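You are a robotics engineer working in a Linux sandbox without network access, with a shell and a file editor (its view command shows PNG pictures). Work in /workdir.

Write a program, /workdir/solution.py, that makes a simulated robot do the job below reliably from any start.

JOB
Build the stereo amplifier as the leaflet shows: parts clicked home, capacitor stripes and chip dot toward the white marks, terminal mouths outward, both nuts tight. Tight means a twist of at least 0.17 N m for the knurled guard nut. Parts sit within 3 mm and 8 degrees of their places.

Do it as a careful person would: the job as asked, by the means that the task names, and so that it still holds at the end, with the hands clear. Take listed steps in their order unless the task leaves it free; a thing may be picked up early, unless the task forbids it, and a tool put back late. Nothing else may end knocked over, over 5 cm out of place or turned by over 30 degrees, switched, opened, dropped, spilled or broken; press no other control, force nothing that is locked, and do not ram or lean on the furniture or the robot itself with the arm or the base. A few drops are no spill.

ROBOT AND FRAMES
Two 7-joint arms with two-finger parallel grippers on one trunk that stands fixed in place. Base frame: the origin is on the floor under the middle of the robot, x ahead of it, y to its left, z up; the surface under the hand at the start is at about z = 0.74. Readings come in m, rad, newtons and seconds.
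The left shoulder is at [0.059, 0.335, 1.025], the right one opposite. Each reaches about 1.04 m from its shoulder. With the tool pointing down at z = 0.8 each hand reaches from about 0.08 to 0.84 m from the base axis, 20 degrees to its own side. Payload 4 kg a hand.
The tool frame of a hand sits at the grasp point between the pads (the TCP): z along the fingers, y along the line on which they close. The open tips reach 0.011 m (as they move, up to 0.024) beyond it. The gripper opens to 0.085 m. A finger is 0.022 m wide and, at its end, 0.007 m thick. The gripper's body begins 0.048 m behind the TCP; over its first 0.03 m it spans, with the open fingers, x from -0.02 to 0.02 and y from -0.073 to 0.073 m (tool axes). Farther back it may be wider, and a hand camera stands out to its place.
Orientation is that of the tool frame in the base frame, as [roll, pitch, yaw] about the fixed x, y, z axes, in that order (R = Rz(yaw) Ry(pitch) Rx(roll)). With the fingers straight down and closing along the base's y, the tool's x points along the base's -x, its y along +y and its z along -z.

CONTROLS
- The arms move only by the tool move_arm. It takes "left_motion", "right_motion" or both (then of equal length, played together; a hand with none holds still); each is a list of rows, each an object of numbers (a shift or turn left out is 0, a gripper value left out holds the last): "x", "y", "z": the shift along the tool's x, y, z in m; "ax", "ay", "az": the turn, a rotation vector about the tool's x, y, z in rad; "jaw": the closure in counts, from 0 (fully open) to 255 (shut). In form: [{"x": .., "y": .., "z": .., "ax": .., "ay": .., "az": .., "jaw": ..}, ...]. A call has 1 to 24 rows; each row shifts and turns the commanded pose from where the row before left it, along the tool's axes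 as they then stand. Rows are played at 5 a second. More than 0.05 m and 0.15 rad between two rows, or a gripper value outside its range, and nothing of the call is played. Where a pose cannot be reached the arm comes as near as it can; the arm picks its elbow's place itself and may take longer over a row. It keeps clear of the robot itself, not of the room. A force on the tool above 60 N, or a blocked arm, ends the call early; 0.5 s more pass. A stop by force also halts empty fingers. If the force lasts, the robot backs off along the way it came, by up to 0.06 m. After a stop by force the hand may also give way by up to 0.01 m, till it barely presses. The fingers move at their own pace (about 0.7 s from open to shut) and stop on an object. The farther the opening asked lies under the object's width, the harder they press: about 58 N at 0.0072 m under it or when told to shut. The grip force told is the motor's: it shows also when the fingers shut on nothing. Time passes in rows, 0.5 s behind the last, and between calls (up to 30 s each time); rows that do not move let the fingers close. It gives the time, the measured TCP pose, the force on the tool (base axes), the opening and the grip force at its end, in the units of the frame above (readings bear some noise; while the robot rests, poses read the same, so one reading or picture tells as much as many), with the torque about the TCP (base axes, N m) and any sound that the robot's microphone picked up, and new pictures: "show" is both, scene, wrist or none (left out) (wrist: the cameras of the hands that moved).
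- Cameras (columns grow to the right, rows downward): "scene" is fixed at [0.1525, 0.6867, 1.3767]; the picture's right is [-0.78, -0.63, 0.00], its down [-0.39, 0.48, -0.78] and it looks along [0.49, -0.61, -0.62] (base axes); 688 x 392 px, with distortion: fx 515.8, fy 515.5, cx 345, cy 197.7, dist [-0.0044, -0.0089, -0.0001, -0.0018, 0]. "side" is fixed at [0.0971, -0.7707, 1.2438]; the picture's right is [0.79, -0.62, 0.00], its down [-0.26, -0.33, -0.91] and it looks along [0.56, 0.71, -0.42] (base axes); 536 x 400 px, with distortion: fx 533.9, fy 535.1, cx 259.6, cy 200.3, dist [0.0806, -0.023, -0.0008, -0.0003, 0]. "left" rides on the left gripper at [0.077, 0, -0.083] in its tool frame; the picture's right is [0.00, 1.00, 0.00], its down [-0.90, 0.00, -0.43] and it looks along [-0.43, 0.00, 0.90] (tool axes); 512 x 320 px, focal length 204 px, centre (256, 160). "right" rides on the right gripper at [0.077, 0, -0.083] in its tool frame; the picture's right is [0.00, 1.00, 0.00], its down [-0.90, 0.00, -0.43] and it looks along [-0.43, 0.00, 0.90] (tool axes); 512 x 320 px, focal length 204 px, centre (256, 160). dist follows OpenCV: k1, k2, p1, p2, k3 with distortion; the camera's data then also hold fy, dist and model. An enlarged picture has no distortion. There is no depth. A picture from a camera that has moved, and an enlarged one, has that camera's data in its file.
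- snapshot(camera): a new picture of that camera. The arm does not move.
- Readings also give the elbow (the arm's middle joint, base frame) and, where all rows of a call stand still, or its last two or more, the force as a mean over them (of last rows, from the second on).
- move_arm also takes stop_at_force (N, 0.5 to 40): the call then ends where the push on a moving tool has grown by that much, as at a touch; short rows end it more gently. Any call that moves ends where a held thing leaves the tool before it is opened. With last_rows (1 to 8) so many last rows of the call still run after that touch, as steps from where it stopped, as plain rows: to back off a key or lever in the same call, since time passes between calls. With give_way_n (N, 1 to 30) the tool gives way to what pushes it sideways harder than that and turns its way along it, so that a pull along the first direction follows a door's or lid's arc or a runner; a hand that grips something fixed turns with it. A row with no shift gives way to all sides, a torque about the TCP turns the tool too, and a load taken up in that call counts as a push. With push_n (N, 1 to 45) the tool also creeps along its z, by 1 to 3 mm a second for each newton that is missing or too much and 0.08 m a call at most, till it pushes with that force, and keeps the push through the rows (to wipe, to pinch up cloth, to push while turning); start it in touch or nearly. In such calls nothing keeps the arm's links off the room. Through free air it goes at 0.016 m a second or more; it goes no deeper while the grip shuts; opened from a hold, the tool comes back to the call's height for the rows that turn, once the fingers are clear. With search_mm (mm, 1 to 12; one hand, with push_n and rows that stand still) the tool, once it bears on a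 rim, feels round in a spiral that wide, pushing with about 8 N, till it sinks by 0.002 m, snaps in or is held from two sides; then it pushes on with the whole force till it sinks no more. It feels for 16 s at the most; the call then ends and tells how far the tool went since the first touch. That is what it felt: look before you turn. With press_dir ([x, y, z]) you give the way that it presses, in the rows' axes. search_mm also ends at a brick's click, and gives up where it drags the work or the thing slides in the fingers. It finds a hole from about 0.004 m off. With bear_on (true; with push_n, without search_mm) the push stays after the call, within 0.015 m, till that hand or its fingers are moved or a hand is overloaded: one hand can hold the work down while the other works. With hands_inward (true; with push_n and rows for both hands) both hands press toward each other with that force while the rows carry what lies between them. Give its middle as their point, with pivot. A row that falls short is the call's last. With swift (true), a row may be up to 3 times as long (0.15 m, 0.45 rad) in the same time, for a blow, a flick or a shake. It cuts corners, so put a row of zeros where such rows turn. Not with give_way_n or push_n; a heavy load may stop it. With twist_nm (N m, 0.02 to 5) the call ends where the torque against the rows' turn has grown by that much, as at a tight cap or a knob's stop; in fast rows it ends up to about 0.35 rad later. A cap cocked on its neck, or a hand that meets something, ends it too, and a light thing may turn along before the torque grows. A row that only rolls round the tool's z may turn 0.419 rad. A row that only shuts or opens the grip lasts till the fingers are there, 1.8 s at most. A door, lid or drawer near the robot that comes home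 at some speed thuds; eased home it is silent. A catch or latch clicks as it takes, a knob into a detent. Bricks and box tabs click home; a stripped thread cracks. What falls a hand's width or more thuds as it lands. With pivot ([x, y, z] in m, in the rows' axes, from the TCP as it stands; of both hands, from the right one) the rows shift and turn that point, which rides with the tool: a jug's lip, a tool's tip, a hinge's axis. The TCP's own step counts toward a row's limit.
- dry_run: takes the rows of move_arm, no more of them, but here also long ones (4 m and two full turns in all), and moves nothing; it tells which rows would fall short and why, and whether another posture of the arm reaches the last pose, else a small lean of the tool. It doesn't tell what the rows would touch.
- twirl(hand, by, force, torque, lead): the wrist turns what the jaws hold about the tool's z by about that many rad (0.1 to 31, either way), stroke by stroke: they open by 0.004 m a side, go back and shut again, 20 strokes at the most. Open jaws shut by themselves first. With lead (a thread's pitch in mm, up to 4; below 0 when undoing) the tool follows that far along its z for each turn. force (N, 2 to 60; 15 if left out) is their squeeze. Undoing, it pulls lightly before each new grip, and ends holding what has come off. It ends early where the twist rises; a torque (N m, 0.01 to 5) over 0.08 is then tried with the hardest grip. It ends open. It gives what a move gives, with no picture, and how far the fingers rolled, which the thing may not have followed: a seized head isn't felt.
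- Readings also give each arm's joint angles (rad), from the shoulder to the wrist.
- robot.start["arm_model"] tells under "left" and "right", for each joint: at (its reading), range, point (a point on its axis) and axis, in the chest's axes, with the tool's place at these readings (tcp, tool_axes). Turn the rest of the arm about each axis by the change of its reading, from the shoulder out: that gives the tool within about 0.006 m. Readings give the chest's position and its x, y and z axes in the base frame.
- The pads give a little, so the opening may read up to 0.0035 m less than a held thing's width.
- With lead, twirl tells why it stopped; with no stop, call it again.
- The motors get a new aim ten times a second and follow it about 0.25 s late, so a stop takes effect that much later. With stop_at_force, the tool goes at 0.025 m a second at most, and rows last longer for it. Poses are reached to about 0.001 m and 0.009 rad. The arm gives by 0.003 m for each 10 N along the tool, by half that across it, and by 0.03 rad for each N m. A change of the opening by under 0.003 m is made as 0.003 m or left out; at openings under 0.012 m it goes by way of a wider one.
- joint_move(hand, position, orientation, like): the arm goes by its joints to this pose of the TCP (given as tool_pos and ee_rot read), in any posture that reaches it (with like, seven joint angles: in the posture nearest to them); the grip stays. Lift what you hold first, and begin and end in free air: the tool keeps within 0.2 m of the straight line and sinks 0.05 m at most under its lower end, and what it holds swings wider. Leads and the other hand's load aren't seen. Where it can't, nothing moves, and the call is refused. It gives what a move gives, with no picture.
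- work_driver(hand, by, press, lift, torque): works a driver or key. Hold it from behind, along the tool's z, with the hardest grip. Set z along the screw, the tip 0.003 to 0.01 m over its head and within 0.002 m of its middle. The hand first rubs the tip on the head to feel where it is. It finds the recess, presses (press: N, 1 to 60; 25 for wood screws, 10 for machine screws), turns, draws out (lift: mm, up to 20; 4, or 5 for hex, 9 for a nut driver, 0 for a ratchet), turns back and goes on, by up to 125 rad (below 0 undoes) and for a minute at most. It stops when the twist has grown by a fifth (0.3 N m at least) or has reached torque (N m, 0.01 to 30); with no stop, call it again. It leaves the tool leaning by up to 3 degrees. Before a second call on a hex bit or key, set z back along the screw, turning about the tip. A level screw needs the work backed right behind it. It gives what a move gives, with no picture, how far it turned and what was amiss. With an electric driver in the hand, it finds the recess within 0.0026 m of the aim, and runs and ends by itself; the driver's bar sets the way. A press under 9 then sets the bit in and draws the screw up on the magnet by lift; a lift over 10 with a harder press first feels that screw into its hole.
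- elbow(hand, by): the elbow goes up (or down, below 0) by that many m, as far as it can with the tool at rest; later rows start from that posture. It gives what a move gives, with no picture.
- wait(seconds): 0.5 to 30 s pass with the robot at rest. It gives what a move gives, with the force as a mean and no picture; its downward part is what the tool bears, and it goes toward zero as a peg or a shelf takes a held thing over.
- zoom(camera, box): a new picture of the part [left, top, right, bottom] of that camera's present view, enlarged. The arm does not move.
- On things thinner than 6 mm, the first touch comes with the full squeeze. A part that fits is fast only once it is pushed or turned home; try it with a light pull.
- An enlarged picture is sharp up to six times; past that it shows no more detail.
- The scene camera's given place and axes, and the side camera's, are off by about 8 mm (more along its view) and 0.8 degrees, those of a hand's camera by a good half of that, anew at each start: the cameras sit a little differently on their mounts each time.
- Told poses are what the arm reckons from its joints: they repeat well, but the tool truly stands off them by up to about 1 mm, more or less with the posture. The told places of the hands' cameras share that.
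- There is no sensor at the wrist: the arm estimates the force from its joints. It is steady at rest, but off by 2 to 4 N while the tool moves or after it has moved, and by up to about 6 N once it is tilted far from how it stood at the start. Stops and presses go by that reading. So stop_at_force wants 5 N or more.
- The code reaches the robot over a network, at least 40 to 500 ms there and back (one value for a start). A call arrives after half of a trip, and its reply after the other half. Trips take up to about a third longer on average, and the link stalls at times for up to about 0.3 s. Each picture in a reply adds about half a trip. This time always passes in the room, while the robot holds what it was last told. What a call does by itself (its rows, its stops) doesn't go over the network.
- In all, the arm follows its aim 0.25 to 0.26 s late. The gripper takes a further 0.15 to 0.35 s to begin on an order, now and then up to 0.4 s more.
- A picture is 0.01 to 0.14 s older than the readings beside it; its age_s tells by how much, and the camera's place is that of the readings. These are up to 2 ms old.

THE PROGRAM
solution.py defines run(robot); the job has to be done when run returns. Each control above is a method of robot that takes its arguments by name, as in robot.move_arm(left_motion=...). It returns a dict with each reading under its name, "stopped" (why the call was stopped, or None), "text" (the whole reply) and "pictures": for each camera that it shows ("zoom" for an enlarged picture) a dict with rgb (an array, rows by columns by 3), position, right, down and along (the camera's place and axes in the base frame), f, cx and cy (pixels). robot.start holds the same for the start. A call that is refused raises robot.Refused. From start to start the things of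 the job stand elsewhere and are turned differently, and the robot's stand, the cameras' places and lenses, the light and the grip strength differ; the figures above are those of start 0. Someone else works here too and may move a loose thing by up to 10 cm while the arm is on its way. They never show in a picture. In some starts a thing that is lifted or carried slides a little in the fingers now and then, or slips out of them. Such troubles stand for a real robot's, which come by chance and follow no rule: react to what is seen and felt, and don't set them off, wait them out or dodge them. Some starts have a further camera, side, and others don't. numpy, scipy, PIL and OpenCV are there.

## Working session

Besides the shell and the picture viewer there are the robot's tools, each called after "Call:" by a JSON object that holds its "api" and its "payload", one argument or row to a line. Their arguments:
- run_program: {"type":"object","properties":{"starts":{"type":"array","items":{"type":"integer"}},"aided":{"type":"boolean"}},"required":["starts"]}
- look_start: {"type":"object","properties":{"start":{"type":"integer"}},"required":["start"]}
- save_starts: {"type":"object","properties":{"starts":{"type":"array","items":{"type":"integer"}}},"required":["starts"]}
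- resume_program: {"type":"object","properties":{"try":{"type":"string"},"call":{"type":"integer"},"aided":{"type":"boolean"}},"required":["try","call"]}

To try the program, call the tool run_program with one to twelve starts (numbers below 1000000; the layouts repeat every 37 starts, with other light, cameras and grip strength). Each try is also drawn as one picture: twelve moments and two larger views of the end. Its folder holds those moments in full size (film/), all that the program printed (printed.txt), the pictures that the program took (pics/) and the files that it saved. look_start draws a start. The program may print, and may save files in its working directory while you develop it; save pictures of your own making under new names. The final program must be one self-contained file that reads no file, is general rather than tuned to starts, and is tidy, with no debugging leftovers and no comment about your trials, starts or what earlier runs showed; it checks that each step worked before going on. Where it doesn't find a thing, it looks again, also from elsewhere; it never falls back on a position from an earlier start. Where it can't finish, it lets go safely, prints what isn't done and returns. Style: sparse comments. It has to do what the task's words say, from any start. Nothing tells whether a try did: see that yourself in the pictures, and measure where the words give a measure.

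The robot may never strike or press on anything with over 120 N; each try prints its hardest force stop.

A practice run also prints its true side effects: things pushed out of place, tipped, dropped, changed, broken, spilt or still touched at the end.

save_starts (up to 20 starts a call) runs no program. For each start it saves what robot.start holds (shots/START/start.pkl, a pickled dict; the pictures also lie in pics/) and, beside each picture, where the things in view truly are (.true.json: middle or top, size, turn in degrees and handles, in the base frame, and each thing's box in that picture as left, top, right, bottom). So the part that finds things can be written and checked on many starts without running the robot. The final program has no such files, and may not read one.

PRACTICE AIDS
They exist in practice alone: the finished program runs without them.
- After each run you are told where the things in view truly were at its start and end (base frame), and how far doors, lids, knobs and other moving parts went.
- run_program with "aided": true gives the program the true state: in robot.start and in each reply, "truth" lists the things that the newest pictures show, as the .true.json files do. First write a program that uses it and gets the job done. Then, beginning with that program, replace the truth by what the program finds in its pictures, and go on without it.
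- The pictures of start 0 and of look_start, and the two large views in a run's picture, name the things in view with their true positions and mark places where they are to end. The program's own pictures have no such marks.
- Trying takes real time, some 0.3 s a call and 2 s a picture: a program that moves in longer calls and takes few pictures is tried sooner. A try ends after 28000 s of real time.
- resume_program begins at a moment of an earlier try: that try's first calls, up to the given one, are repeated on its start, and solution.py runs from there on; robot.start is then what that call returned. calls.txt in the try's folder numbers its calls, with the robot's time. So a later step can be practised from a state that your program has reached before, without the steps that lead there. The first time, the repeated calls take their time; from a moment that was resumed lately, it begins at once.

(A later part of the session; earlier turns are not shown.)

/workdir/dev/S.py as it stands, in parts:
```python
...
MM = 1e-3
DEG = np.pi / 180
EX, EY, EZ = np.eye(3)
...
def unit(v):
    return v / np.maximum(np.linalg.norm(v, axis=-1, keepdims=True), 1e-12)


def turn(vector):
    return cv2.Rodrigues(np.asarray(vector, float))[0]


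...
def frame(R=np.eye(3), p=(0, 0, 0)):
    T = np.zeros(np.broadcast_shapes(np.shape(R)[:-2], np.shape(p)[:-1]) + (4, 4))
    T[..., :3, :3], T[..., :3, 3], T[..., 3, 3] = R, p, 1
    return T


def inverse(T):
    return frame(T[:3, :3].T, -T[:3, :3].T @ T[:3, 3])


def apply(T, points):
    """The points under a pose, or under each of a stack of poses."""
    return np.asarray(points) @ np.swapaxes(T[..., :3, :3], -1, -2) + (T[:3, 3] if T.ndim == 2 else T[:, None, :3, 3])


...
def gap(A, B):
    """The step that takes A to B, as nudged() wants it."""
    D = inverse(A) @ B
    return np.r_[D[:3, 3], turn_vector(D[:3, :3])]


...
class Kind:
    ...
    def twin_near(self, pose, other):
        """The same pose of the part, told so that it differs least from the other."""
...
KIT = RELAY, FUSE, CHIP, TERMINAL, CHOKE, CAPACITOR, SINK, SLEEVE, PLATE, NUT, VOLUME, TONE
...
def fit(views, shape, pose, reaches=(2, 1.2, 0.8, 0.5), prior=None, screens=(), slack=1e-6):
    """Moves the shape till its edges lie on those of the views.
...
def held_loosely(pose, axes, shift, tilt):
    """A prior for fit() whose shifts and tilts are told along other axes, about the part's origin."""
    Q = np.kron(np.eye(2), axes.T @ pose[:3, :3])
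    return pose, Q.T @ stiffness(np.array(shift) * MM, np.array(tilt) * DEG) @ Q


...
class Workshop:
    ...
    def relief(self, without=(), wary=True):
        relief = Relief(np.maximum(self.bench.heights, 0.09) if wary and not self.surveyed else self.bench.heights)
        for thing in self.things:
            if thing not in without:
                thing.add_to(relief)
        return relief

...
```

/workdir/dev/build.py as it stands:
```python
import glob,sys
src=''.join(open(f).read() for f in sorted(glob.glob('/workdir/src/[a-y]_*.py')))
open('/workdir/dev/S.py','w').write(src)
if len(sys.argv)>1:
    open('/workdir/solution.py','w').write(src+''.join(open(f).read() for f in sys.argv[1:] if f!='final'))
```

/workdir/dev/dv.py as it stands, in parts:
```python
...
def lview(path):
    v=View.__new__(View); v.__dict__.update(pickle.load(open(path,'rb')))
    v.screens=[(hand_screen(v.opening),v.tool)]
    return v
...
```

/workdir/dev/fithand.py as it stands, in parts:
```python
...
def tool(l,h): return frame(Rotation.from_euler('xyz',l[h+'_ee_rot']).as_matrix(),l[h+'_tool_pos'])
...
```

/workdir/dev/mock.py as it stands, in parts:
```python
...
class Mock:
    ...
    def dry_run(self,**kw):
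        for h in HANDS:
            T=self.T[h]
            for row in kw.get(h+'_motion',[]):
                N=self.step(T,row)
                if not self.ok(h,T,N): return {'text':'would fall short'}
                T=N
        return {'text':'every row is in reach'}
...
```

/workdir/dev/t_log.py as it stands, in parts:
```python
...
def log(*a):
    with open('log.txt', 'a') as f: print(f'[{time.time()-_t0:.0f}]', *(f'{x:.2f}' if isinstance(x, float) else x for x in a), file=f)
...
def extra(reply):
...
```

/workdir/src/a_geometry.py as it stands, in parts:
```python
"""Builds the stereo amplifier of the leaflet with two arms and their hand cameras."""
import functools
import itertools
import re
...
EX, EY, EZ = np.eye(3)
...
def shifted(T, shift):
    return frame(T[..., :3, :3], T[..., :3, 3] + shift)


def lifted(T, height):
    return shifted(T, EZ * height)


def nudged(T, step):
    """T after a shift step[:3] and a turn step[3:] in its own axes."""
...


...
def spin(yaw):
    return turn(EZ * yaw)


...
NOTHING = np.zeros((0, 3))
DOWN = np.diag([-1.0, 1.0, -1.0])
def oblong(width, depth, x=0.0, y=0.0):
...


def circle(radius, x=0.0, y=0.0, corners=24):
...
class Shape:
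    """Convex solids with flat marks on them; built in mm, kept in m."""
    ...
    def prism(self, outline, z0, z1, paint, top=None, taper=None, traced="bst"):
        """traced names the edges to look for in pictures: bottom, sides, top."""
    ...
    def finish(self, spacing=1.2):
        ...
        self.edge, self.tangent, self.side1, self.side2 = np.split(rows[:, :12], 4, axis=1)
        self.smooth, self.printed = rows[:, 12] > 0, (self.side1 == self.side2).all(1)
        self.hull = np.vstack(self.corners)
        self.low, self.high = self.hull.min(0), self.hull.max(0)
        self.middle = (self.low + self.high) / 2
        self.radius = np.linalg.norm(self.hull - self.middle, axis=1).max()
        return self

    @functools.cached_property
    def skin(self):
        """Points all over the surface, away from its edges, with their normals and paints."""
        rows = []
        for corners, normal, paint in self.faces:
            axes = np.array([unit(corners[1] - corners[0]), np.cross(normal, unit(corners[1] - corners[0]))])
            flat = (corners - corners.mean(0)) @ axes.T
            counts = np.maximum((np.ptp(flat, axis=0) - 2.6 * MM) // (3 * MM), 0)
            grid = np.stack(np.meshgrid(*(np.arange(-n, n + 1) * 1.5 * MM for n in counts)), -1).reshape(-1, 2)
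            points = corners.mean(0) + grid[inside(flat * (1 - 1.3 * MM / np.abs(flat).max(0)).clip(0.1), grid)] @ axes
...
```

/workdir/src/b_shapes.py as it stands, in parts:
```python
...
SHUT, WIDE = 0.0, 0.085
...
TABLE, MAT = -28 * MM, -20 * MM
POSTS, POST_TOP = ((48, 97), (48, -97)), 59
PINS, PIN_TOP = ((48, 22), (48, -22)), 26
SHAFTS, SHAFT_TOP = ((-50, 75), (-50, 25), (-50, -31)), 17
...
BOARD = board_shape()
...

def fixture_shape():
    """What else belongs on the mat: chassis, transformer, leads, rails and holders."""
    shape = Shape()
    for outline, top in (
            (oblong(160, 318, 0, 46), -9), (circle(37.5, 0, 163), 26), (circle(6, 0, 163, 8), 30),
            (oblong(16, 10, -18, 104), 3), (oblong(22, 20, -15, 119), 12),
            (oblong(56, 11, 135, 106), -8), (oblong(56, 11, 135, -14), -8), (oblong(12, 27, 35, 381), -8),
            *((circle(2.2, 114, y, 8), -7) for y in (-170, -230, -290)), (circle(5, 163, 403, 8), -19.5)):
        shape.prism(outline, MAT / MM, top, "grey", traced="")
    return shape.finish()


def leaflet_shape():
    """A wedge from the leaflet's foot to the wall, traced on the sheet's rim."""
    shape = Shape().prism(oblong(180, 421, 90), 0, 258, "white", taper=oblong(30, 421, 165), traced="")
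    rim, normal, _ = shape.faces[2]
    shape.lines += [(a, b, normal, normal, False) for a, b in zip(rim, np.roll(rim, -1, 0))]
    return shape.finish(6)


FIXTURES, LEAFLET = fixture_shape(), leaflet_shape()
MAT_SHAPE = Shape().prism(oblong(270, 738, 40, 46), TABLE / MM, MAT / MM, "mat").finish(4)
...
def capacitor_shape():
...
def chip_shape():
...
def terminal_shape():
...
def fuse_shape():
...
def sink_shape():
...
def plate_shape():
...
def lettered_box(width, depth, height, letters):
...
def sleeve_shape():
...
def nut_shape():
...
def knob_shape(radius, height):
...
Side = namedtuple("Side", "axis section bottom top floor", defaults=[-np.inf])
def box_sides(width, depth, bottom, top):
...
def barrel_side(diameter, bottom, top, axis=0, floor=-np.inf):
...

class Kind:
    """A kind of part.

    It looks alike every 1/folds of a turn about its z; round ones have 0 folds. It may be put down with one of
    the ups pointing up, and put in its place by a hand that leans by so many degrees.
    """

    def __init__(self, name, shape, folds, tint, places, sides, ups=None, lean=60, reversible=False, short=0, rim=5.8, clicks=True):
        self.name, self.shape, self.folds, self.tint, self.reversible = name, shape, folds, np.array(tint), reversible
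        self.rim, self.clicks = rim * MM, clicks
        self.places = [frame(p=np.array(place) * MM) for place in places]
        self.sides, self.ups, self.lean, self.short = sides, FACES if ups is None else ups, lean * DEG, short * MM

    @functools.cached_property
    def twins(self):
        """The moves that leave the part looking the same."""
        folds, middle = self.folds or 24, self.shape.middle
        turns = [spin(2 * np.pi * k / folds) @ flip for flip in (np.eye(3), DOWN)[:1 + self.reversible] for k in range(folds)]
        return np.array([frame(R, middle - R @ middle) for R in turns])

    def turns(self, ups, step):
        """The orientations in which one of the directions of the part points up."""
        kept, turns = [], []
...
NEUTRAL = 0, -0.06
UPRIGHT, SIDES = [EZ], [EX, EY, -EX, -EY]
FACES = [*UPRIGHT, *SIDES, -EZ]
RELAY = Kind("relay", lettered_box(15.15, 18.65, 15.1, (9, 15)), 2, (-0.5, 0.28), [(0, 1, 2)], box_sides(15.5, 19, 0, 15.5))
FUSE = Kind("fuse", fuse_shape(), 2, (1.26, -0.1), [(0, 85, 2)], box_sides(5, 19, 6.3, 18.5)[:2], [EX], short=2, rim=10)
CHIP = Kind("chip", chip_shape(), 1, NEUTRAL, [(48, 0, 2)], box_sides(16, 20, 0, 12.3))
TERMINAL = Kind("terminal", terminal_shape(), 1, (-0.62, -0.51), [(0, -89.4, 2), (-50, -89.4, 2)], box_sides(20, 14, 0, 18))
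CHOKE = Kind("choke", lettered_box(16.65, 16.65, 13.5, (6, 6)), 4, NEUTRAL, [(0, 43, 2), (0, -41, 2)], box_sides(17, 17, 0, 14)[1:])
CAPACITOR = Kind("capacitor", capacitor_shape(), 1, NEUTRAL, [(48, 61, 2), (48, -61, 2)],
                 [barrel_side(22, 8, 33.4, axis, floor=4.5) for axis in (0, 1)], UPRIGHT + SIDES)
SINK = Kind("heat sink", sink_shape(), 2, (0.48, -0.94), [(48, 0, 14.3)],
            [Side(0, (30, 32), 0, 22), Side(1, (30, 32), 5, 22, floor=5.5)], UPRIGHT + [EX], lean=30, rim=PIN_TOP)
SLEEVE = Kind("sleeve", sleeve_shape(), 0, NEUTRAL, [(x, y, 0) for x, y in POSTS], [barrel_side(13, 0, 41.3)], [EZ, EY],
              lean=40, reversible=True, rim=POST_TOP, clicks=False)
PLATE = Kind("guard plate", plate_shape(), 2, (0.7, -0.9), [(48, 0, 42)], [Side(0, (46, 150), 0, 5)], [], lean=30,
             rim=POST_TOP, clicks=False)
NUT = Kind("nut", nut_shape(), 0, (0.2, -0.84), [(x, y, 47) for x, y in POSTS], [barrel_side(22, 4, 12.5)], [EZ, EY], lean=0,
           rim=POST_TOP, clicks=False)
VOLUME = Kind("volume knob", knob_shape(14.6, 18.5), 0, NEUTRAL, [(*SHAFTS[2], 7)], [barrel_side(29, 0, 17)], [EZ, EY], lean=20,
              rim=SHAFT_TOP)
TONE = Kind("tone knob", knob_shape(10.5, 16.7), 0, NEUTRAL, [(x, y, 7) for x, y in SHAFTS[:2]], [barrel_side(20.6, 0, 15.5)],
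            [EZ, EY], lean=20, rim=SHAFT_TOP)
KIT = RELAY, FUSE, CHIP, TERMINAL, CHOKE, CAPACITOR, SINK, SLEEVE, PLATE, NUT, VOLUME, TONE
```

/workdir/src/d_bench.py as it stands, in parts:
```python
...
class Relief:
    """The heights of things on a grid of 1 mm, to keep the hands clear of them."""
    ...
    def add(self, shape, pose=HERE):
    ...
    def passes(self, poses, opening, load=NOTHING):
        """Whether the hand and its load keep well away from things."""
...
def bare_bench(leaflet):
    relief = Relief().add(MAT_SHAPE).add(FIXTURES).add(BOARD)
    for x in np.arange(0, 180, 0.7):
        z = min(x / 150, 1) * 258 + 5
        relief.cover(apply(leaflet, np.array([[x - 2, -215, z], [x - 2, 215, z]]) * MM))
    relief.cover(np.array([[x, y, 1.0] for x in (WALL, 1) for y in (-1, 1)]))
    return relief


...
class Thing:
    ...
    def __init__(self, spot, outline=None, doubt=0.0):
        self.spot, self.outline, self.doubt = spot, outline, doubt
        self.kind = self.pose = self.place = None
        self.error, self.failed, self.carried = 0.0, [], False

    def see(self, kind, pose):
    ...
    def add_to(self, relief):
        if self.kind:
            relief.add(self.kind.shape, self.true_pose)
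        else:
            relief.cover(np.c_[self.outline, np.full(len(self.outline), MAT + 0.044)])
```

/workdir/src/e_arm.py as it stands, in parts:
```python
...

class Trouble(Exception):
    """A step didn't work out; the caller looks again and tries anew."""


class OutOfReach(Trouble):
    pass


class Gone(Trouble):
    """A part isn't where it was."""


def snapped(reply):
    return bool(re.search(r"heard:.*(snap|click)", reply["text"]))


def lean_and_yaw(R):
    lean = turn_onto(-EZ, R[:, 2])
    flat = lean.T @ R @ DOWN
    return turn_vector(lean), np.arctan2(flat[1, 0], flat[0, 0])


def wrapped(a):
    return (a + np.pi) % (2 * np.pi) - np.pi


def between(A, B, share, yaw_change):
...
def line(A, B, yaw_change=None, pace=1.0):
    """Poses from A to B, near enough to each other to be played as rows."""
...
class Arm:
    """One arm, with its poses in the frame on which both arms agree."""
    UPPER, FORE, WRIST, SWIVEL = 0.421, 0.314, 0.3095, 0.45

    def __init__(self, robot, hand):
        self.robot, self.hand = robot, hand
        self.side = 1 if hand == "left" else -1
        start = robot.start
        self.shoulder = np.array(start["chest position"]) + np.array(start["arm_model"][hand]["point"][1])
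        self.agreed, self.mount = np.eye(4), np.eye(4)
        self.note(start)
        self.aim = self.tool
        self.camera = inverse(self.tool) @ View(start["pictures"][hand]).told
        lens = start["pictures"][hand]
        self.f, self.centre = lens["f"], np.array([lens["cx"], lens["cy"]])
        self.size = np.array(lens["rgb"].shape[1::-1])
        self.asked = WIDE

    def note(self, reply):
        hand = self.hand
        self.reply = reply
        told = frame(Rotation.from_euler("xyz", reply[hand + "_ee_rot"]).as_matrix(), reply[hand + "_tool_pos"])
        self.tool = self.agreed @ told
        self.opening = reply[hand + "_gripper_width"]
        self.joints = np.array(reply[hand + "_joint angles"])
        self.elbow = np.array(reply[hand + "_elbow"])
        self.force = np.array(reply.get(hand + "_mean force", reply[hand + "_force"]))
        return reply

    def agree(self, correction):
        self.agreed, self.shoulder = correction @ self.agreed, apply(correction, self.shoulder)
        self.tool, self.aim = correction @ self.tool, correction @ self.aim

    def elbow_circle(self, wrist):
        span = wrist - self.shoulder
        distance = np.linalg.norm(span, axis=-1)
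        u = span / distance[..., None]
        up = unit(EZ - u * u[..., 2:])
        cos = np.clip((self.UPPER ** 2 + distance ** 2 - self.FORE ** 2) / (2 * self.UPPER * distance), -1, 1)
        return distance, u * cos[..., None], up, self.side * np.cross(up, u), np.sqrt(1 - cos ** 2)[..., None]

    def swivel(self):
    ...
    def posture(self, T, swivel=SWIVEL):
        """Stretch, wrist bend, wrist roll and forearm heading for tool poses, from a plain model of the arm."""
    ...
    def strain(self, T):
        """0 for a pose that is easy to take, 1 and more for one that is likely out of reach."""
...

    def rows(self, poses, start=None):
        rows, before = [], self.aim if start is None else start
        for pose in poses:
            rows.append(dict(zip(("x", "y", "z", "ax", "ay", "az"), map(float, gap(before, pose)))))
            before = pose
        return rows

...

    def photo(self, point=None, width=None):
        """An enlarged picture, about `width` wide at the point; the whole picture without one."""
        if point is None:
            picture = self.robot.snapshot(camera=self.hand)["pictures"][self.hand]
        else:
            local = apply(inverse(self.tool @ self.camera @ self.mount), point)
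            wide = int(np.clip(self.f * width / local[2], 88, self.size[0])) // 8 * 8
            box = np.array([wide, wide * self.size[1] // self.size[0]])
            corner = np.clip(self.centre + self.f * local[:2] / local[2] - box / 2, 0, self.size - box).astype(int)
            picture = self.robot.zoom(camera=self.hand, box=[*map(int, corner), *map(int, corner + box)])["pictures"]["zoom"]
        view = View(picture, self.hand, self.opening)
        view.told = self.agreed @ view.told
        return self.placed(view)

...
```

```bash
cd /workdir/dev; cat > q.py <<'EOF'
from dv import *
import time
np.set_printoptions(precision=1,suppress=True,linewidth=200)
def inhand(view,kind,held):
    pose=view.tool@held; R=view.tool[:3,:3]; middle=apply(pose,kind.shape.middle)
    down=unit(-EZ+R[:,1]*R[2,1])
    out=[]
    for slide,swing in [(0,0),(2,0),(4,0),(6.5,0),(0,8),(0,-8),(3,8),(3,-8)]:
        Q=turn(R[:,1]*swing*DEG); start=frame(Q,middle-Q@middle+down*slide*MM)@pose
        axes=np.c_[np.cross(R[:,1],down),R[:,1],down]
        prior=held_loosely(start,axes,(0.25,0.25,0.8),(0.3,2,0.3))
        s=fit([view],kind.shape,start,(2,1.2,0.8,0.5),prior)
        new=inverse(view.tool)@kind.twin_near(s.pose,pose)
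        d=(apply(new,kind.shape.middle)-apply(held,kind.shape.middle))*1e3; r=(held[:3,:3]@gap(held,new)[3:]/DEG)[1]
        out.append((s.support,d,r))
    return out
for f in sorted(glob.glob('/workdir/runs/013_start8/hand_*.pkl')):
    v=lview(f); kind=[k for k in KIT if k.name==v.name][0]
    o=inhand(v,kind,v.held)
    b=max(o,key=lambda x:x[0]-0.012*np.linalg.norm(x[1])-0.003*abs(x[2]))
    print(f[-7:-4],kind.name[:6],'%.2f'%o[0][0],o[0][1],'%.1f'%o[0][2],'| best %.2f'%b[0],b[1],'%.1f'%b[2],' '.join('%.2f'%x[0] for x in o))
EOF
python3 build.py; time python3 q.py
```

```text
001 relay 0.87 [-0.3  0.2  0.9] 0.6 | best 0.90 [-0.8  0.2  1.5] 0.1 0.87 0.89 0.42 0.35 0.74 0.90 0.74 0.74
002 relay 0.76 [0.2 0.5 0. ] -0.9 | best 0.76 [0.2 0.5 0. ] -0.9 0.76 0.74 0.46 0.45 0.74 0.72 0.65 0.50
003 fuse 0.83 [ 0.5  0.1 -0. ] 2.3 | best 0.89 [-0.9  0.4  1.9] 3.0 0.83 0.89 0.89 0.80 0.81 0.77 0.87 0.66
004 fuse 0.65 [0.  0.  0.3] 0.8 | best 0.82 [ 0.1  0.1 -0.3] -10.0 0.65 0.66 0.33 0.37 0.76 0.82 0.67 0.57
005 chip 0.84 [-0.   0.2  0.7] 1.9 | best 0.87 [-0.1  0.2  0.9] -0.2 0.84 0.87 0.67 0.41 0.81 0.88 0.82 0.63
006 chip 0.38 [ 0.2 -0.2  1.4] -1.5 | best 0.69 [0.4 0.1 3.8] -1.5 0.38 0.61 0.69 0.69 0.38 0.38 0.63 0.69
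007 chip 0.49 [-0.4  0.1  2. ] 5.3 | best 0.83 [0.4 0.2 3. ] 4.1 0.49 0.80 0.77 0.50 0.51 0.62 0.83 0.60
008 termin 0.65 [-0.3 -0.2 -1.6] 2.2 | best 0.65 [-0.3 -0.2 -1.6] 2.2 0.65 0.30 0.28 0.33 0.64 0.48 0.46 0.25
009 termin 0.72 [-0.4 -0.2 -0. ] 0.5 | best 0.72 [-0.5 -0.2 -0. ] -0.1 0.72 0.73 0.35 0.23 0.71 0.72 0.47 0.30
010 termin 0.79 [ 0.1 -0.2  0.4] -0.5 | best 0.80 [-0.3 -0.2  0.9] -0.9 0.79 0.80 0.79 0.45 0.77 0.79 0.79 0.79
011 termin 0.66 [ 0.  -0.2 -0.1] -1.3 | best 0.67 [-0.6 -0.2  0.6] -2.0 0.66 0.50 0.37 0.34 0.61 0.67 0.67 0.36
012 termin 0.85 [-0.7 -0.2 -0.4] 5.2 | best 0.87 [-1.2 -0.2  0.4] 5.1 0.85 0.86 0.67 0.49 0.85 0.53 0.87 0.51
013 termin 0.89 [-0.3 -0.1 -0. ] -1.5 | best 0.89 [-0.3 -0.1 -0. ] -1.5 0.89 0.64 0.41 0.35 0.89 0.89 0.64 0.41
014 termin 0.78 [-0.9 -0.6  0.9] 0.2 | best 0.79 [-1.3 -0.6  1.3] -0.1 0.78 0.79 0.78 0.43 0.73 0.79 0.58 0.77
015 termin 0.68 [-0.  -0.1  0.1] -0.3 | best 0.68 [-0.  -0.1  0.1] -0.3 0.68 0.55 0.41 0.42 0.67 0.69 0.54 0.37
016 choke 0.82 [-0.1 -0.   0.1] -1.2 | best 0.85 [-0.6  0.   0.7] -1.9 0.82 0.83 0.15 0.11 0.82 0.85 0.25 0.83
017 choke 0.84 [-0.2  0.   0.1] 3.3 | best 0.84 [-0.2  0.   0.1] 3.3 0.84 0.83 0.79 0.25 0.85 0.50 0.84 0.55
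018 choke 0.90 [-0.1  0.1  2.3] -0.4 | best 0.93 [-0.8  0.1  3.1] -1.1 0.90 0.91 0.91 0.19 0.73 0.91 0.75 0.93
019 choke 0.88 [-0.2  0.1  0.9] 1.8 | best 0.88 [-0.4  0.1  1.2] 1.9 0.88 0.88 0.19 0.37 0.82 0.87 0.81 0.64
020 capaci 0.76 [0.  0.2 0.9] 1.6 | best 0.81 [-0.1  0.3  1.2] -0.0 0.76 0.81 0.67 0.45 0.64 0.67 0.76 0.65
021 capaci 0.75 [-0.2  0.1  0.5] -0.0 | best 0.75 [-0.2  0.1  0.5] -0.0 0.75 0.74 0.63 0.41 0.62 0.63 0.72 0.61
022 capaci 0.80 [-0.9 -0.3  1.1] -0.0 | best 0.80 [-0.9 -0.3  1.1] -0.0 0.80 0.81 0.62 0.54 0.80 0.80 0.65 0.79
023 capaci 0.55 [-0.  -0.1  0.2] 0.7 | best 0.55 [-0.  -0.1  0.2] 0.7 0.55 0.52 0.31 0.26 0.46 0.53 0.40 0.42
024 capaci 0.86 [0.2 0.2 0.4] 1.0 | best 0.87 [0.2 0.2 0.4] 1.0 0.86 0.87 0.70 0.44 0.71 0.69 0.87 0.68
025 capaci 0.74 [-0.2  0.1  0.4] -0.5 | best 0.74 [-0.2  0.1  0.4] -0.5 0.74 0.74 0.61 0.41 0.60 0.61 0.73 0.62
026 capaci 0.81 [ 0.1 -0.5  0.2] 3.6 | best 0.82 [ 0.2 -0.5  0. ] 3.8 0.81 0.81 0.67 0.55 0.82 0.79 0.67 0.79
027 capaci 0.43 [-0.   0.2 -0.1] -0.2 | best 0.43 [-0.   0.2 -0.1] -0.2 0.43 0.32 0.27 0.18 0.39 0.39 0.33 0.23
028 heat s 0.80 [-1.3  0.2  1.7] -0.1 | best 0.80 [-1.3  0.2  1.7] -0.1 0.80 0.52 0.41 0.56 0.45 0.54 0.54 0.45
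029 heat s 0.49 [-1.3  0.2  2.8] 1.5 | best 0.81 [-0.9  0.1  4.1] 0.8 0.49 0.81 0.81 0.49 0.63 0.59 0.48 0.53
030 sleeve 0.73 [0.1 0.1 1.4] 0.4 | best 0.73 [0.1 0.1 1.4] 0.4 0.73 0.73 0.73 0.48 0.55 0.70 0.56 0.56
031 sleeve 0.71 [-0.   0.   0.1] 0.1 | best 0.71 [-0.   0.   0.1] 0.1 0.71 0.72 0.53 0.54 0.52 0.50 0.46 0.47
032 sleeve 0.90 [ 0.1 -0.3 -0.6] -0.4 | best 0.90 [-0.2 -0.4 -0.1] -0.1 0.90 0.90 0.66 0.55 0.67 0.66 0.64 0.66
033 sleeve 0.63 [-0.2 -0.2  0.2] -0.0 | best 0.64 [-0.5 -0.2  0.7] 0.3 0.63 0.64 0.47 0.39 0.34 0.47 0.46 0.51
034 guard  0.88 [-0.4  0.1  0.7] 0.8 | best 0.88 [-0.4  0.1  0.8] 0.9 0.88 0.88 0.88 0.63 0.68 0.70 0.88 0.69
035 guard  0.87 [-0.2  0.2 -0.2] -0.3 | best 0.88 [ 0.4  0.2 -0. ] -0.3 0.87 0.87 0.88 0.60 0.87 0.87 0.54 0.53
036 nut 0.69 [-0.5  0.2 -0.3] 3.0 | best 0.69 [-1.   0.2  0.3] -0.8 0.69 0.69 0.32 0.33 0.66 0.69 0.44 0.35
037 nut 0.59 [-0.1  0.1 -0. ] 0.2 | best 0.61 [-0.6  0.2  0.6] -3.0 0.59 0.59 0.11 0.30 0.57 0.61 0.53 0.22
038 nut 0.67 [-0.7 -0.4 -1. ] 3.6 | best 0.67 [-0.7 -0.4 -1. ] 3.6 0.67 0.31 0.31 0.38 0.64 0.34 0.42 0.35
039 nut 0.70 [0.2 0.3 0.5] -0.1 | best 0.72 [-0.2  0.3  1.1] -1.9 0.70 0.66 0.65 0.38 0.65 0.72 0.63 0.74
040 nut 0.77 [0.  0.1 0.3] -0.1 | best 0.77 [0.  0.1 0.3] -0.1 0.77 0.52 0.35 0.26 0.73 0.76 0.46 0.33
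041 nut 0.67 [ 0.1 -0.2  0.5] -0.1 | best 0.67 [ 0.1 -0.2  0.5] -0.1 0.67 0.59 0.29 0.12 0.65 0.64 0.49 0.26
042 nut 0.78 [-0.3 -0.   0.7] -4.0 | best 0.78 [-0.3 -0.   0.7] -4.0 0.78 0.79 0.76 0.31 0.70 0.76 0.70 0.74
043 nut 0.77 [-0.4 -0.3 -0.2] 2.0 | best 0.80 [-1.  -0.4  0.4] -0.0 0.77 0.78 0.39 0.41 0.68 0.80 0.68 0.33
044 nut 0.81 [-0.2 -0.2 -1.4] -0.3 | best 0.82 [-0.9 -0.1 -0.6] -1.8 0.81 0.80 0.28 0.36 0.74 0.82 0.34 0.30
045 volume 0.65 [-0.2  0.1  2.5] 0.9 | best 0.66 [-0.3  0.1  2.6] 0.8 0.65 0.66 0.57 0.35 0.39 0.66 0.62 0.59
046 volume 0.72 [-0.3  0.1  0.8] -0.4 | best 0.72 [-0.4  0.1  0.8] -0.4 0.72 0.72 0.61 0.33 0.55 0.64 0.65 0.61
047 tone k 0.56 [ 0.5 -0.2 -1.3] -4.1 | best 0.65 [-0.6 -0.2 -0.3] -5.8 0.56 0.56 0.20 0.19 0.61 0.65 0.24 0.60
048 tone k 0.51 [-0.1 -0.1 -0.3] 0.0 | best 0.57 [-0.2 -0.1 -0.2] 7.2 0.51 0.49 0.24 0.16 0.56 0.48 0.57 0.46
049 tone k 0.71 [-0.1 -0.1  0.3] 1.0 | best 0.71 [-0.2 -0.1  0.3] 1.1 0.71 0.71 0.31 0.34 0.65 0.70 0.49 0.35
050 tone k 0.84 [-1.3 -0.1  1.3] -0.4 | best 0.85 [-1.7 -0.1  1.8] 0.2 0.84 0.84 0.84 0.85 0.85 0.54 0.78 0.78
051 tone k 0.77 [0.  0.2 1.6] 0.1 | best 0.77 [0.  0.2 1.6] 0.1 0.77 0.76 0.65 0.23 0.62 0.75 0.74 0.65
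052 tone k 0.46 [0.2 0.1 0.1] -0.2 | best 0.46 [0.2 0.1 0.1] -0.2 0.46 0.40 0.35 0.16 0.35 0.40 0.45 0.33
real	0m6.086s
user	0m5.397s
sys	0m0.339s
```

```bash
cd /workdir; cp -r src /tmp/src_013; python3 - <<'EOF'
import re
def sub(path, old, new, count=1):
    s=open(path).read()
    assert s.count(old)>=1, (path, old[:60])
    open(path,'w').write(s.replace(old,new,count))
B='src/b_shapes.py'
s=open(B).read()
a=s.index('def fixture_shape():'); b=s.index('def leaflet_shape():')
s=s[:a]+'''def blocks(*outlines_and_tops):
    shape = Shape()
    for outline, top in outlines_and_tops:
        shape.prism(outline, MAT / MM, top, "grey", traced="")
    return shape.finish()


CHASSIS = blocks((oblong(160, 318, 0, 46), -9), (circle(37.5, 0, 163), 26), (circle(6, 0, 163, 8), 30),
                 (oblong(16, 10, -18, 104), 3), (oblong(22, 20, -15, 119), 12))
HOLDERS = blocks((oblong(56, 11, 135, 106), -8), (oblong(56, 11, 135, -14), -8), (oblong(12, 27, 35, 381), -8),
                 *((circle(2.2, 114, y, 8), -7) for y in (-170, -230, -290)), (circle(5, 163, 403, 8), -19.5))


'''+s[b:]
s=s.replace('FIXTURES, LEAFLET = fixture_shape(), leaflet_shape()','LEAFLET = leaflet_shape()')
a=s.index('class Kind:'); b=s.index('    @functools.cached_property\n    def twins')
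s=s[:a]+'''class Kind:
    """A kind of part.

    It looks alike every 1/folds of a turn about its z; round ones have 0 folds. It may be put down with one of the ups
    pointing up. Its place begins at the height of the rim. The hand that puts it there may lean by so many degrees, need
    not go the last short mm, and pushes with so many newtons; 0 is for parts that don't click.
    """

    def __init__(self, name, shape, folds, tint, places, sides, ups=None, reversible=False, lean=60, short=0, rim=5.8, push=25):
        self.name, self.shape, self.folds, self.tint, self.reversible = name, shape, folds, np.array(tint), reversible
        self.places = [frame(p=np.array(place) * MM) for place in places]
        self.sides, self.ups = sides, FACES if ups is None else ups
        self.lean, self.short, self.rim, self.push = lean * DEG, short * MM, rim * MM, push

'''+s[b:]
a=s.index('RELAY = Kind(')
s=s[:a]+'''RELAY = Kind("relay", lettered_box(15.15, 18.65, 15.1, (9, 15)), 2, (-0.5, 0.28), [(0, 1, 2)], box_sides(15.5, 19, 0, 15.5))
FUSE = Kind("fuse", fuse_shape(), 2, (1.26, -0.1), [(0, 85, 0.75)], box_sides(5, 19, 6.3, 18.5)[:2], [EX],
            short=4, rim=10, push=11)
CHIP = Kind("chip", chip_shape(), 1, NEUTRAL, [(48, 0, 2.6)], box_sides(16, 20, 0, 12.3))
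TERMINAL = Kind("terminal", terminal_shape(), 1, (-0.62, -0.51), [(0, -89.4, 2), (-50, -89.4, 2)], box_sides(20, 14, 0, 18))
CHOKE = Kind("choke", lettered_box(16.65, 16.65, 13.5, (6, 6)), 4, NEUTRAL, [(0, 43, 2), (0, -41, 2)], box_sides(17, 17, 0, 14)[1:])
CAPACITOR = Kind("capacitor", capacitor_shape(), 1, NEUTRAL, [(48, 61, 2), (48, -61, 2)],
                 [barrel_side(22, 8, 33.4, axis, floor=4.5) for axis in (0, 1)], UPRIGHT + SIDES)
SINK = Kind("heat sink", sink_shape(), 2, (0.48, -0.94), [(48, 0, 15)], [Side(0, (30, 32), 0, 22), Side(1, (30, 32), 5, 22, 5.5)],
            [EZ, EX], lean=30, rim=PIN_TOP, push=0)
SLEEVE = Kind("sleeve", sleeve_shape(), 0, NEUTRAL, [(x, y, 0) for x, y in POSTS], [barrel_side(13, 0, 41.3)], [EZ, EY],
              reversible=True, lean=40, rim=POST_TOP, push=0)
PLATE = Kind("guard plate", plate_shape(), 2, (0.7, -0.9), [(48, 0, 42)], [Side(0, (46, 150), 0, 5)], [EZ],
             lean=30, rim=POST_TOP, push=0)
NUT = Kind("nut", nut_shape(), 0, (0.2, -0.84), [(x, y, 46.8) for x, y in POSTS], [barrel_side(21.6, 4, 12.5)], [EZ, EY],
           lean=0, rim=POST_TOP, push=0)
VOLUME = Kind("volume knob", knob_shape(14.6, 18.5), 0, NEUTRAL, [(*SHAFTS[2], 6.5)], [barrel_side(29, 0, 17)], [EZ, EY],
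              lean=20, rim=SHAFT_TOP)
TONE = Kind("tone knob", knob_shape(10.5, 16.7), 0, NEUTRAL, [(x, y, 6.5) for x, y in SHAFTS[:2]], [barrel_side(20.6, 0, 15.5)],
            [EZ, EY], lean=20, rim=SHAFT_TOP)
KIT = RELAY, FUSE, CHIP, TERMINAL, CHOKE, CAPACITOR, SINK, SLEEVE, PLATE, NUT, VOLUME, TONE
'''
open(B,'w').write(s)

D='src/d_bench.py'
sub(D,'Relief().add(MAT_SHAPE).add(FIXTURES).add(BOARD)','Relief().add(MAT_SHAPE).add(HOLDERS)')
sub(D,'''        self.kind = self.pose = self.place = None
        self.error, self.failed, self.carried = 0.0, [], False
''','''        self.kind = self.pose = self.place = None
        self.error = 0.0
''')
sub(D,'np.full(len(self.outline), MAT + 0.044)','np.full(len(self.outline), self.spot[2] + 0.04)')

E='src/e_arm.py'
s=open(E).read()
a=s.index('class Trouble'); b=s.index('def lean_and_yaw')
s=s[:a]+'''class Trouble(Exception):
    """A step didn't work out; the caller looks again and tries anew."""


class OutOfReach(Trouble):
    pass


class Gone(Trouble):
    """A part isn't where it was."""


class Blocked(Trouble):
    """The hand met something that it didn't know of."""


class Shifted(Trouble):
    """The board isn't where it was."""


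class Stuck(Exception):
    """The job can't be finished."""


'''+s[b:]
s=s.replace('''    UPPER, FORE, WRIST, SWIVEL = 0.421, 0.314, 0.3095, 0.45
''','''    UPPER, FORE, WRIST, SWIVEL = 0.421, 0.314, 0.3095, 0.2
    EASY = -0.45, 0.35, -0.8, 1.6, 0.25, 1.35
''')
s=s.replace('''        self.agreed, self.mount = np.eye(4), np.eye(4)
''','''        self.agreed, self.mount = np.eye(4), np.eye(4)
        self.holding, self.snaps = 0.0, 0
''')
s=s.replace('''        self.asked = WIDE

''','\n')
s=s.replace('''        self.force = np.array(reply.get(hand + "_mean force", reply[hand + "_force"]))
        return reply
''','''        self.force = np.array(reply.get(hand + "_mean force", reply[hand + "_force"]))
        self.snaps += bool(re.search("heard:.*(snap|click)", reply.get("text", "")))
        if 'heard' in reply.get('text', ''): log('HEARD', self.hand, extra(reply))
        if self.holding and ("left the tool" in (reply["stopped"] or "") or self.opening < self.holding - 4 * MM):
            log('SLIP', self.hand, self.tool[:3, 3] * 1e3, self.opening * 1e3, self.holding * 1e3, extra(reply))
            self.holding, self.aim = 0.0, self.tool
            raise Gone("the part slipped out")
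        return reply

    def order(self, control, **arguments):
        try:
            return self.note(getattr(self.robot, control)(**arguments))
        except self.robot.Refused as refusal:
            raise OutOfReach(str(refusal))
''')
a=s.index('    def rows(self'); b=s.index('    def photo(self')
s=s[:a]+'''    def twist(self):
        """How far the arm is from its easy posture; above 1 it is cramped, or its wrist is bent the other way."""
        return max(abs(self.swivel() - self.SWIVEL) / 0.8, np.abs(self.joints[[0, 2, 4]]).max() / 2.2, 2 * (self.joints[5] < 0))

    def rows(self, poses):
        steps = [gap(before, pose) for before, pose in zip([self.aim, *poses], poses)]
        return [dict(zip(("x", "y", "z", "ax", "ay", "az"), map(float, step))) for step in steps]

    def reaches(self, poses):
        """Whether the arm can follow the poses from where it is."""
        poses = poses[::-1][::(len(poses) - 1) // 24 + 1][::-1]
        try:
            text = self.robot.dry_run(**{self.hand + "_motion": self.rows(poses)})["text"]
            if "fall short" in text: log('SHORT', self.hand, len(poses), self.strain(np.array(poses)).max(), self.swivel(), self.joints, re.sub(r'row (\\d+, )+', 'row ', text)[:200])
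            return "fall short" not in text
        except self.robot.Refused:
            return False

    def play(self, poses, opening=None, **options):
        """Follows the poses; gives the last reply, early if a call was stopped."""
        for first in range(0, len(poses), 24):
            part = poses[first:first + 24]
            rows = self.rows(part)
            if opening is not None and first == 0:
                rows[0]["jaw"] = round(np.interp(opening, [0, 0.0088, 0.0285, 0.0525, 0.085], [255, 230, 170, 100, 0]))
            reply = self.order("move_arm", **{self.hand + "_motion": rows}, **options)
            self.aim = part[-1]
            if reply["stopped"] or "out of reach" in reply["text"]:
                self.aim = self.tool
                break
        return reply

    def follow(self, poses, opening=None):
        reply = self.play(poses, opening)
        miss = gap(poses[-1], self.tool)
        if reply["stopped"] or np.linalg.norm(miss[:3]) > 0.01 or np.linalg.norm(miss[3:]) > 0.08:
            log('FOLLOW', miss * 1e3, self.force, self.joints, extra(reply))
            self.give_way()
            failure = OutOfReach if "out of reach" in reply["text"] else Blocked
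            raise failure(f"the {self.hand} hand didn't get where it should")

    def settle(self, goal, tolerance=0.25 * MM):
        """Goes to a pose nearby and takes up what the joints' friction leaves over."""
        self.follow(line(self.aim, goal) + [goal])
        for _ in range(3):
            miss = gap(self.tool, goal)
            if np.linalg.norm(miss[:3]) + 0.04 * np.linalg.norm(miss[3:]) < tolerance:
                break
            self.follow([nudged(goal, 0.8 * miss)] * 2)
            self.aim = goal

    def rise(self, height):
        self.follow(line(self.aim, lifted(self.aim, height), pace=0.6))
        self.aim = self.tool

    def feel_down(self, level, force=6):
        """Lowers the TCP slowly to the level; gives how far above it the hand came to bear.

        The force reading errs in motion, so a touch has to be felt twice.
        """
        for _ in range(6):
            before = self.tool[2, 3]
            reply = self.play(line(self.aim, lifted(self.aim, level - self.aim[2, 3]), pace=0.1), stop_at_force=force)
            log('   feel', (self.tool[2, 3] - level) * 1e3, self.force, bool(reply['stopped']))
            if not reply["stopped"] or before - self.tool[2, 3] < MM:
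                break
        return self.tool[2, 3] - level

    def push(self, force, shift=0 * EZ, **options):
        """Pushes straight down. The arm's give would skew a plain push away from the shoulder."""
        way = self.tool[:3, :3].T @ unit(0.25 * unit((self.shoulder - self.tool[:3, 3]) * [1, 1, 0]) - EZ)
        poses = [shifted(self.aim, shift * share) for share in np.linspace(0, 1, 6 + int(np.linalg.norm(shift) / (4 * MM)))]
        reply = self.play(poses, push_n=force, press_dir=way.tolist(), **options)
        log('  push', force, options, self.tool[:3, 3] * 1e3, 'F', self.force, extra(reply))
        return reply

    def ease_off(self):
        self.push(2)
        self.aim = self.tool

    def give_way(self):
        """Yields till the hand presses on nothing, so that it is told to be where it is."""
        if np.linalg.norm(self.force) > 9:
            self.play([self.aim] * 8, give_way_n=6)
        self.aim = self.tool

    def grip(self, opening):
        self.holding = 0.0
        self.play([self.aim], opening)

    def rest(self):
        self.order("wait", seconds=0.5)

    def routes(self, goal, relief, opening, load):
        """Ways to the goal: up, across at a level that clears everything, and down."""
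        start = self.aim
        change = wrapped(lean_and_yaw(goal[:3, :3])[1] - lean_and_yaw(start[:3, :3])[1])
        winding = self.side * (self.joints[6] - wrapped(self.posture(goal)[2] + np.pi * (self.joints[5] < 0)))
        changes = sorted((change, change - np.copysign(2 * np.pi, change)), key=lambda c: abs(c - winding))
        middle = (start[:3, 3] + goal[:3, 3]) / 2
        easy = self.shoulder + [0.45, -0.1 * self.side, 0]
        for change, pull in itertools.product(changes, (0, 0.5, 1)):
            for level in min(start[2, 3], goal[2, 3]) + np.array([0, 15, 30, 50, 75, 100, 135, 175, 220]) * MM:
                first, last = (lifted(T, max(level - T[2, 3], 0)) for T in (start, goal))
                half = between(first, last, 0.5, change)
                half[:2, 3] += pull * (easy - middle)[:2]
                half[:3, :3] = turn(-pull * lean_and_yaw(half[:3, :3])[0]) @ half[:3, :3]
                across = np.array([first, *line(first, half, change / 2, 0.35), *line(half, last, change / 2, 0.35)])
                if relief.passes(across, opening, load).all():
                    up = line(start, first) + [first] if level > start[2, 3] else []
                    down = [last] + line(last, goal) if level > goal[2, 3] else []
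                    yield up + line(first, half, change / 2) + line(half, last, change / 2) + down
                    break

    def go(self, goal, relief, load=NOTHING, opening=None, onward=0.0):
        """Takes a way to the goal from whose end the hand can sink onward, if there is one."""
        for route in self.routes(goal, relief, max(self.opening, opening or 0), load):
            if self.reaches(route + [lifted(goal, -onward)]):
                self.follow(route, opening)
                return True
        return False

    def travel(self, goal, relief, load=NOTHING, opening=None, onward=0.0):
        """Goes to the goal through free air."""
        self.tuck_elbow()
        if (self.holding or self.twist() < 1) and self.go(goal, relief, load, opening, onward):
            return
        if self.twist() > 0.5:
            self.unwind(relief, load)
            if self.go(goal, relief, load, opening, onward):
                return
        raise OutOfReach(f"the {self.hand} hand finds no way")

    def withdraw(self, offset, relief, load=NOTHING):
        """Goes to a spot before the shoulder, turned in any way that suits the arm."""
        lean, yaw = lean_and_yaw(self.aim[:3, :3])
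        spot = self.shoulder + np.array(offset) * [1, self.side, 1]
        for kept, change in itertools.product((0, 1), (0, 0.9, -0.9, 1.8, -1.8, 3)):
            goal = frame(turn(kept * lean) @ spin(yaw + change) @ DOWN, spot)
            if (self.joints[5] < 0 or abs(self.posture(goal)[2]) < 2.5) and self.go(goal, relief, load):
                return
        raise OutOfReach(f"the {self.hand} hand finds no way back")

    def unwind(self, relief, load=NOTHING):
        """Brings the joints back to their easy posture, high over the table's near side."""
        log('UNWIND', self.hand, self.joints, self.swivel())
        self.withdraw((0.36, -0.03, 0.02), relief, load)
        for flip in (0, 1, 0):
            goal = frame(spin(self.side * 2.9) @ DOWN, self.tool[:3, 3])
            told = inverse(self.agreed) @ goal
            like = np.r_[self.EASY, self.posture(goal)[2]]
            like[4:] = wrapped(like[4:] * [1, 1 - 2 * flip, 1] + flip * np.array([2.6, 0, 2.6]))
            with contextlib.suppress(OutOfReach):
                self.order("joint_move", hand=self.hand, position=told[:3, 3].tolist(), like=like.tolist(),
                           orientation=Rotation.from_matrix(told[:3, :3]).as_euler("xyz").tolist())
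                self.aim = self.tool
            log('unwound', self.joints, self.swivel(), self.twist())
            if self.twist() < 0.6:
                return

    def tuck_elbow(self):
        swivel = self.swivel()
        if swivel > 0.9:
            _, _, up, _, sin = self.elbow_circle(self.tool[:3, 3] - self.WRIST * self.tool[:3, 2])
            by = self.UPPER * sin[0] * up[2] * (np.cos(0.4) - np.cos(swivel))
            with contextlib.suppress(OutOfReach):
                self.order("elbow", hand=self.hand, by=float(by))

'''+s[b:]
open(E,'w').write(s)
sub('src/a_geometry.py','import functools\n','import contextlib\nimport functools\n')
EOF
```

```text
(no output)
```

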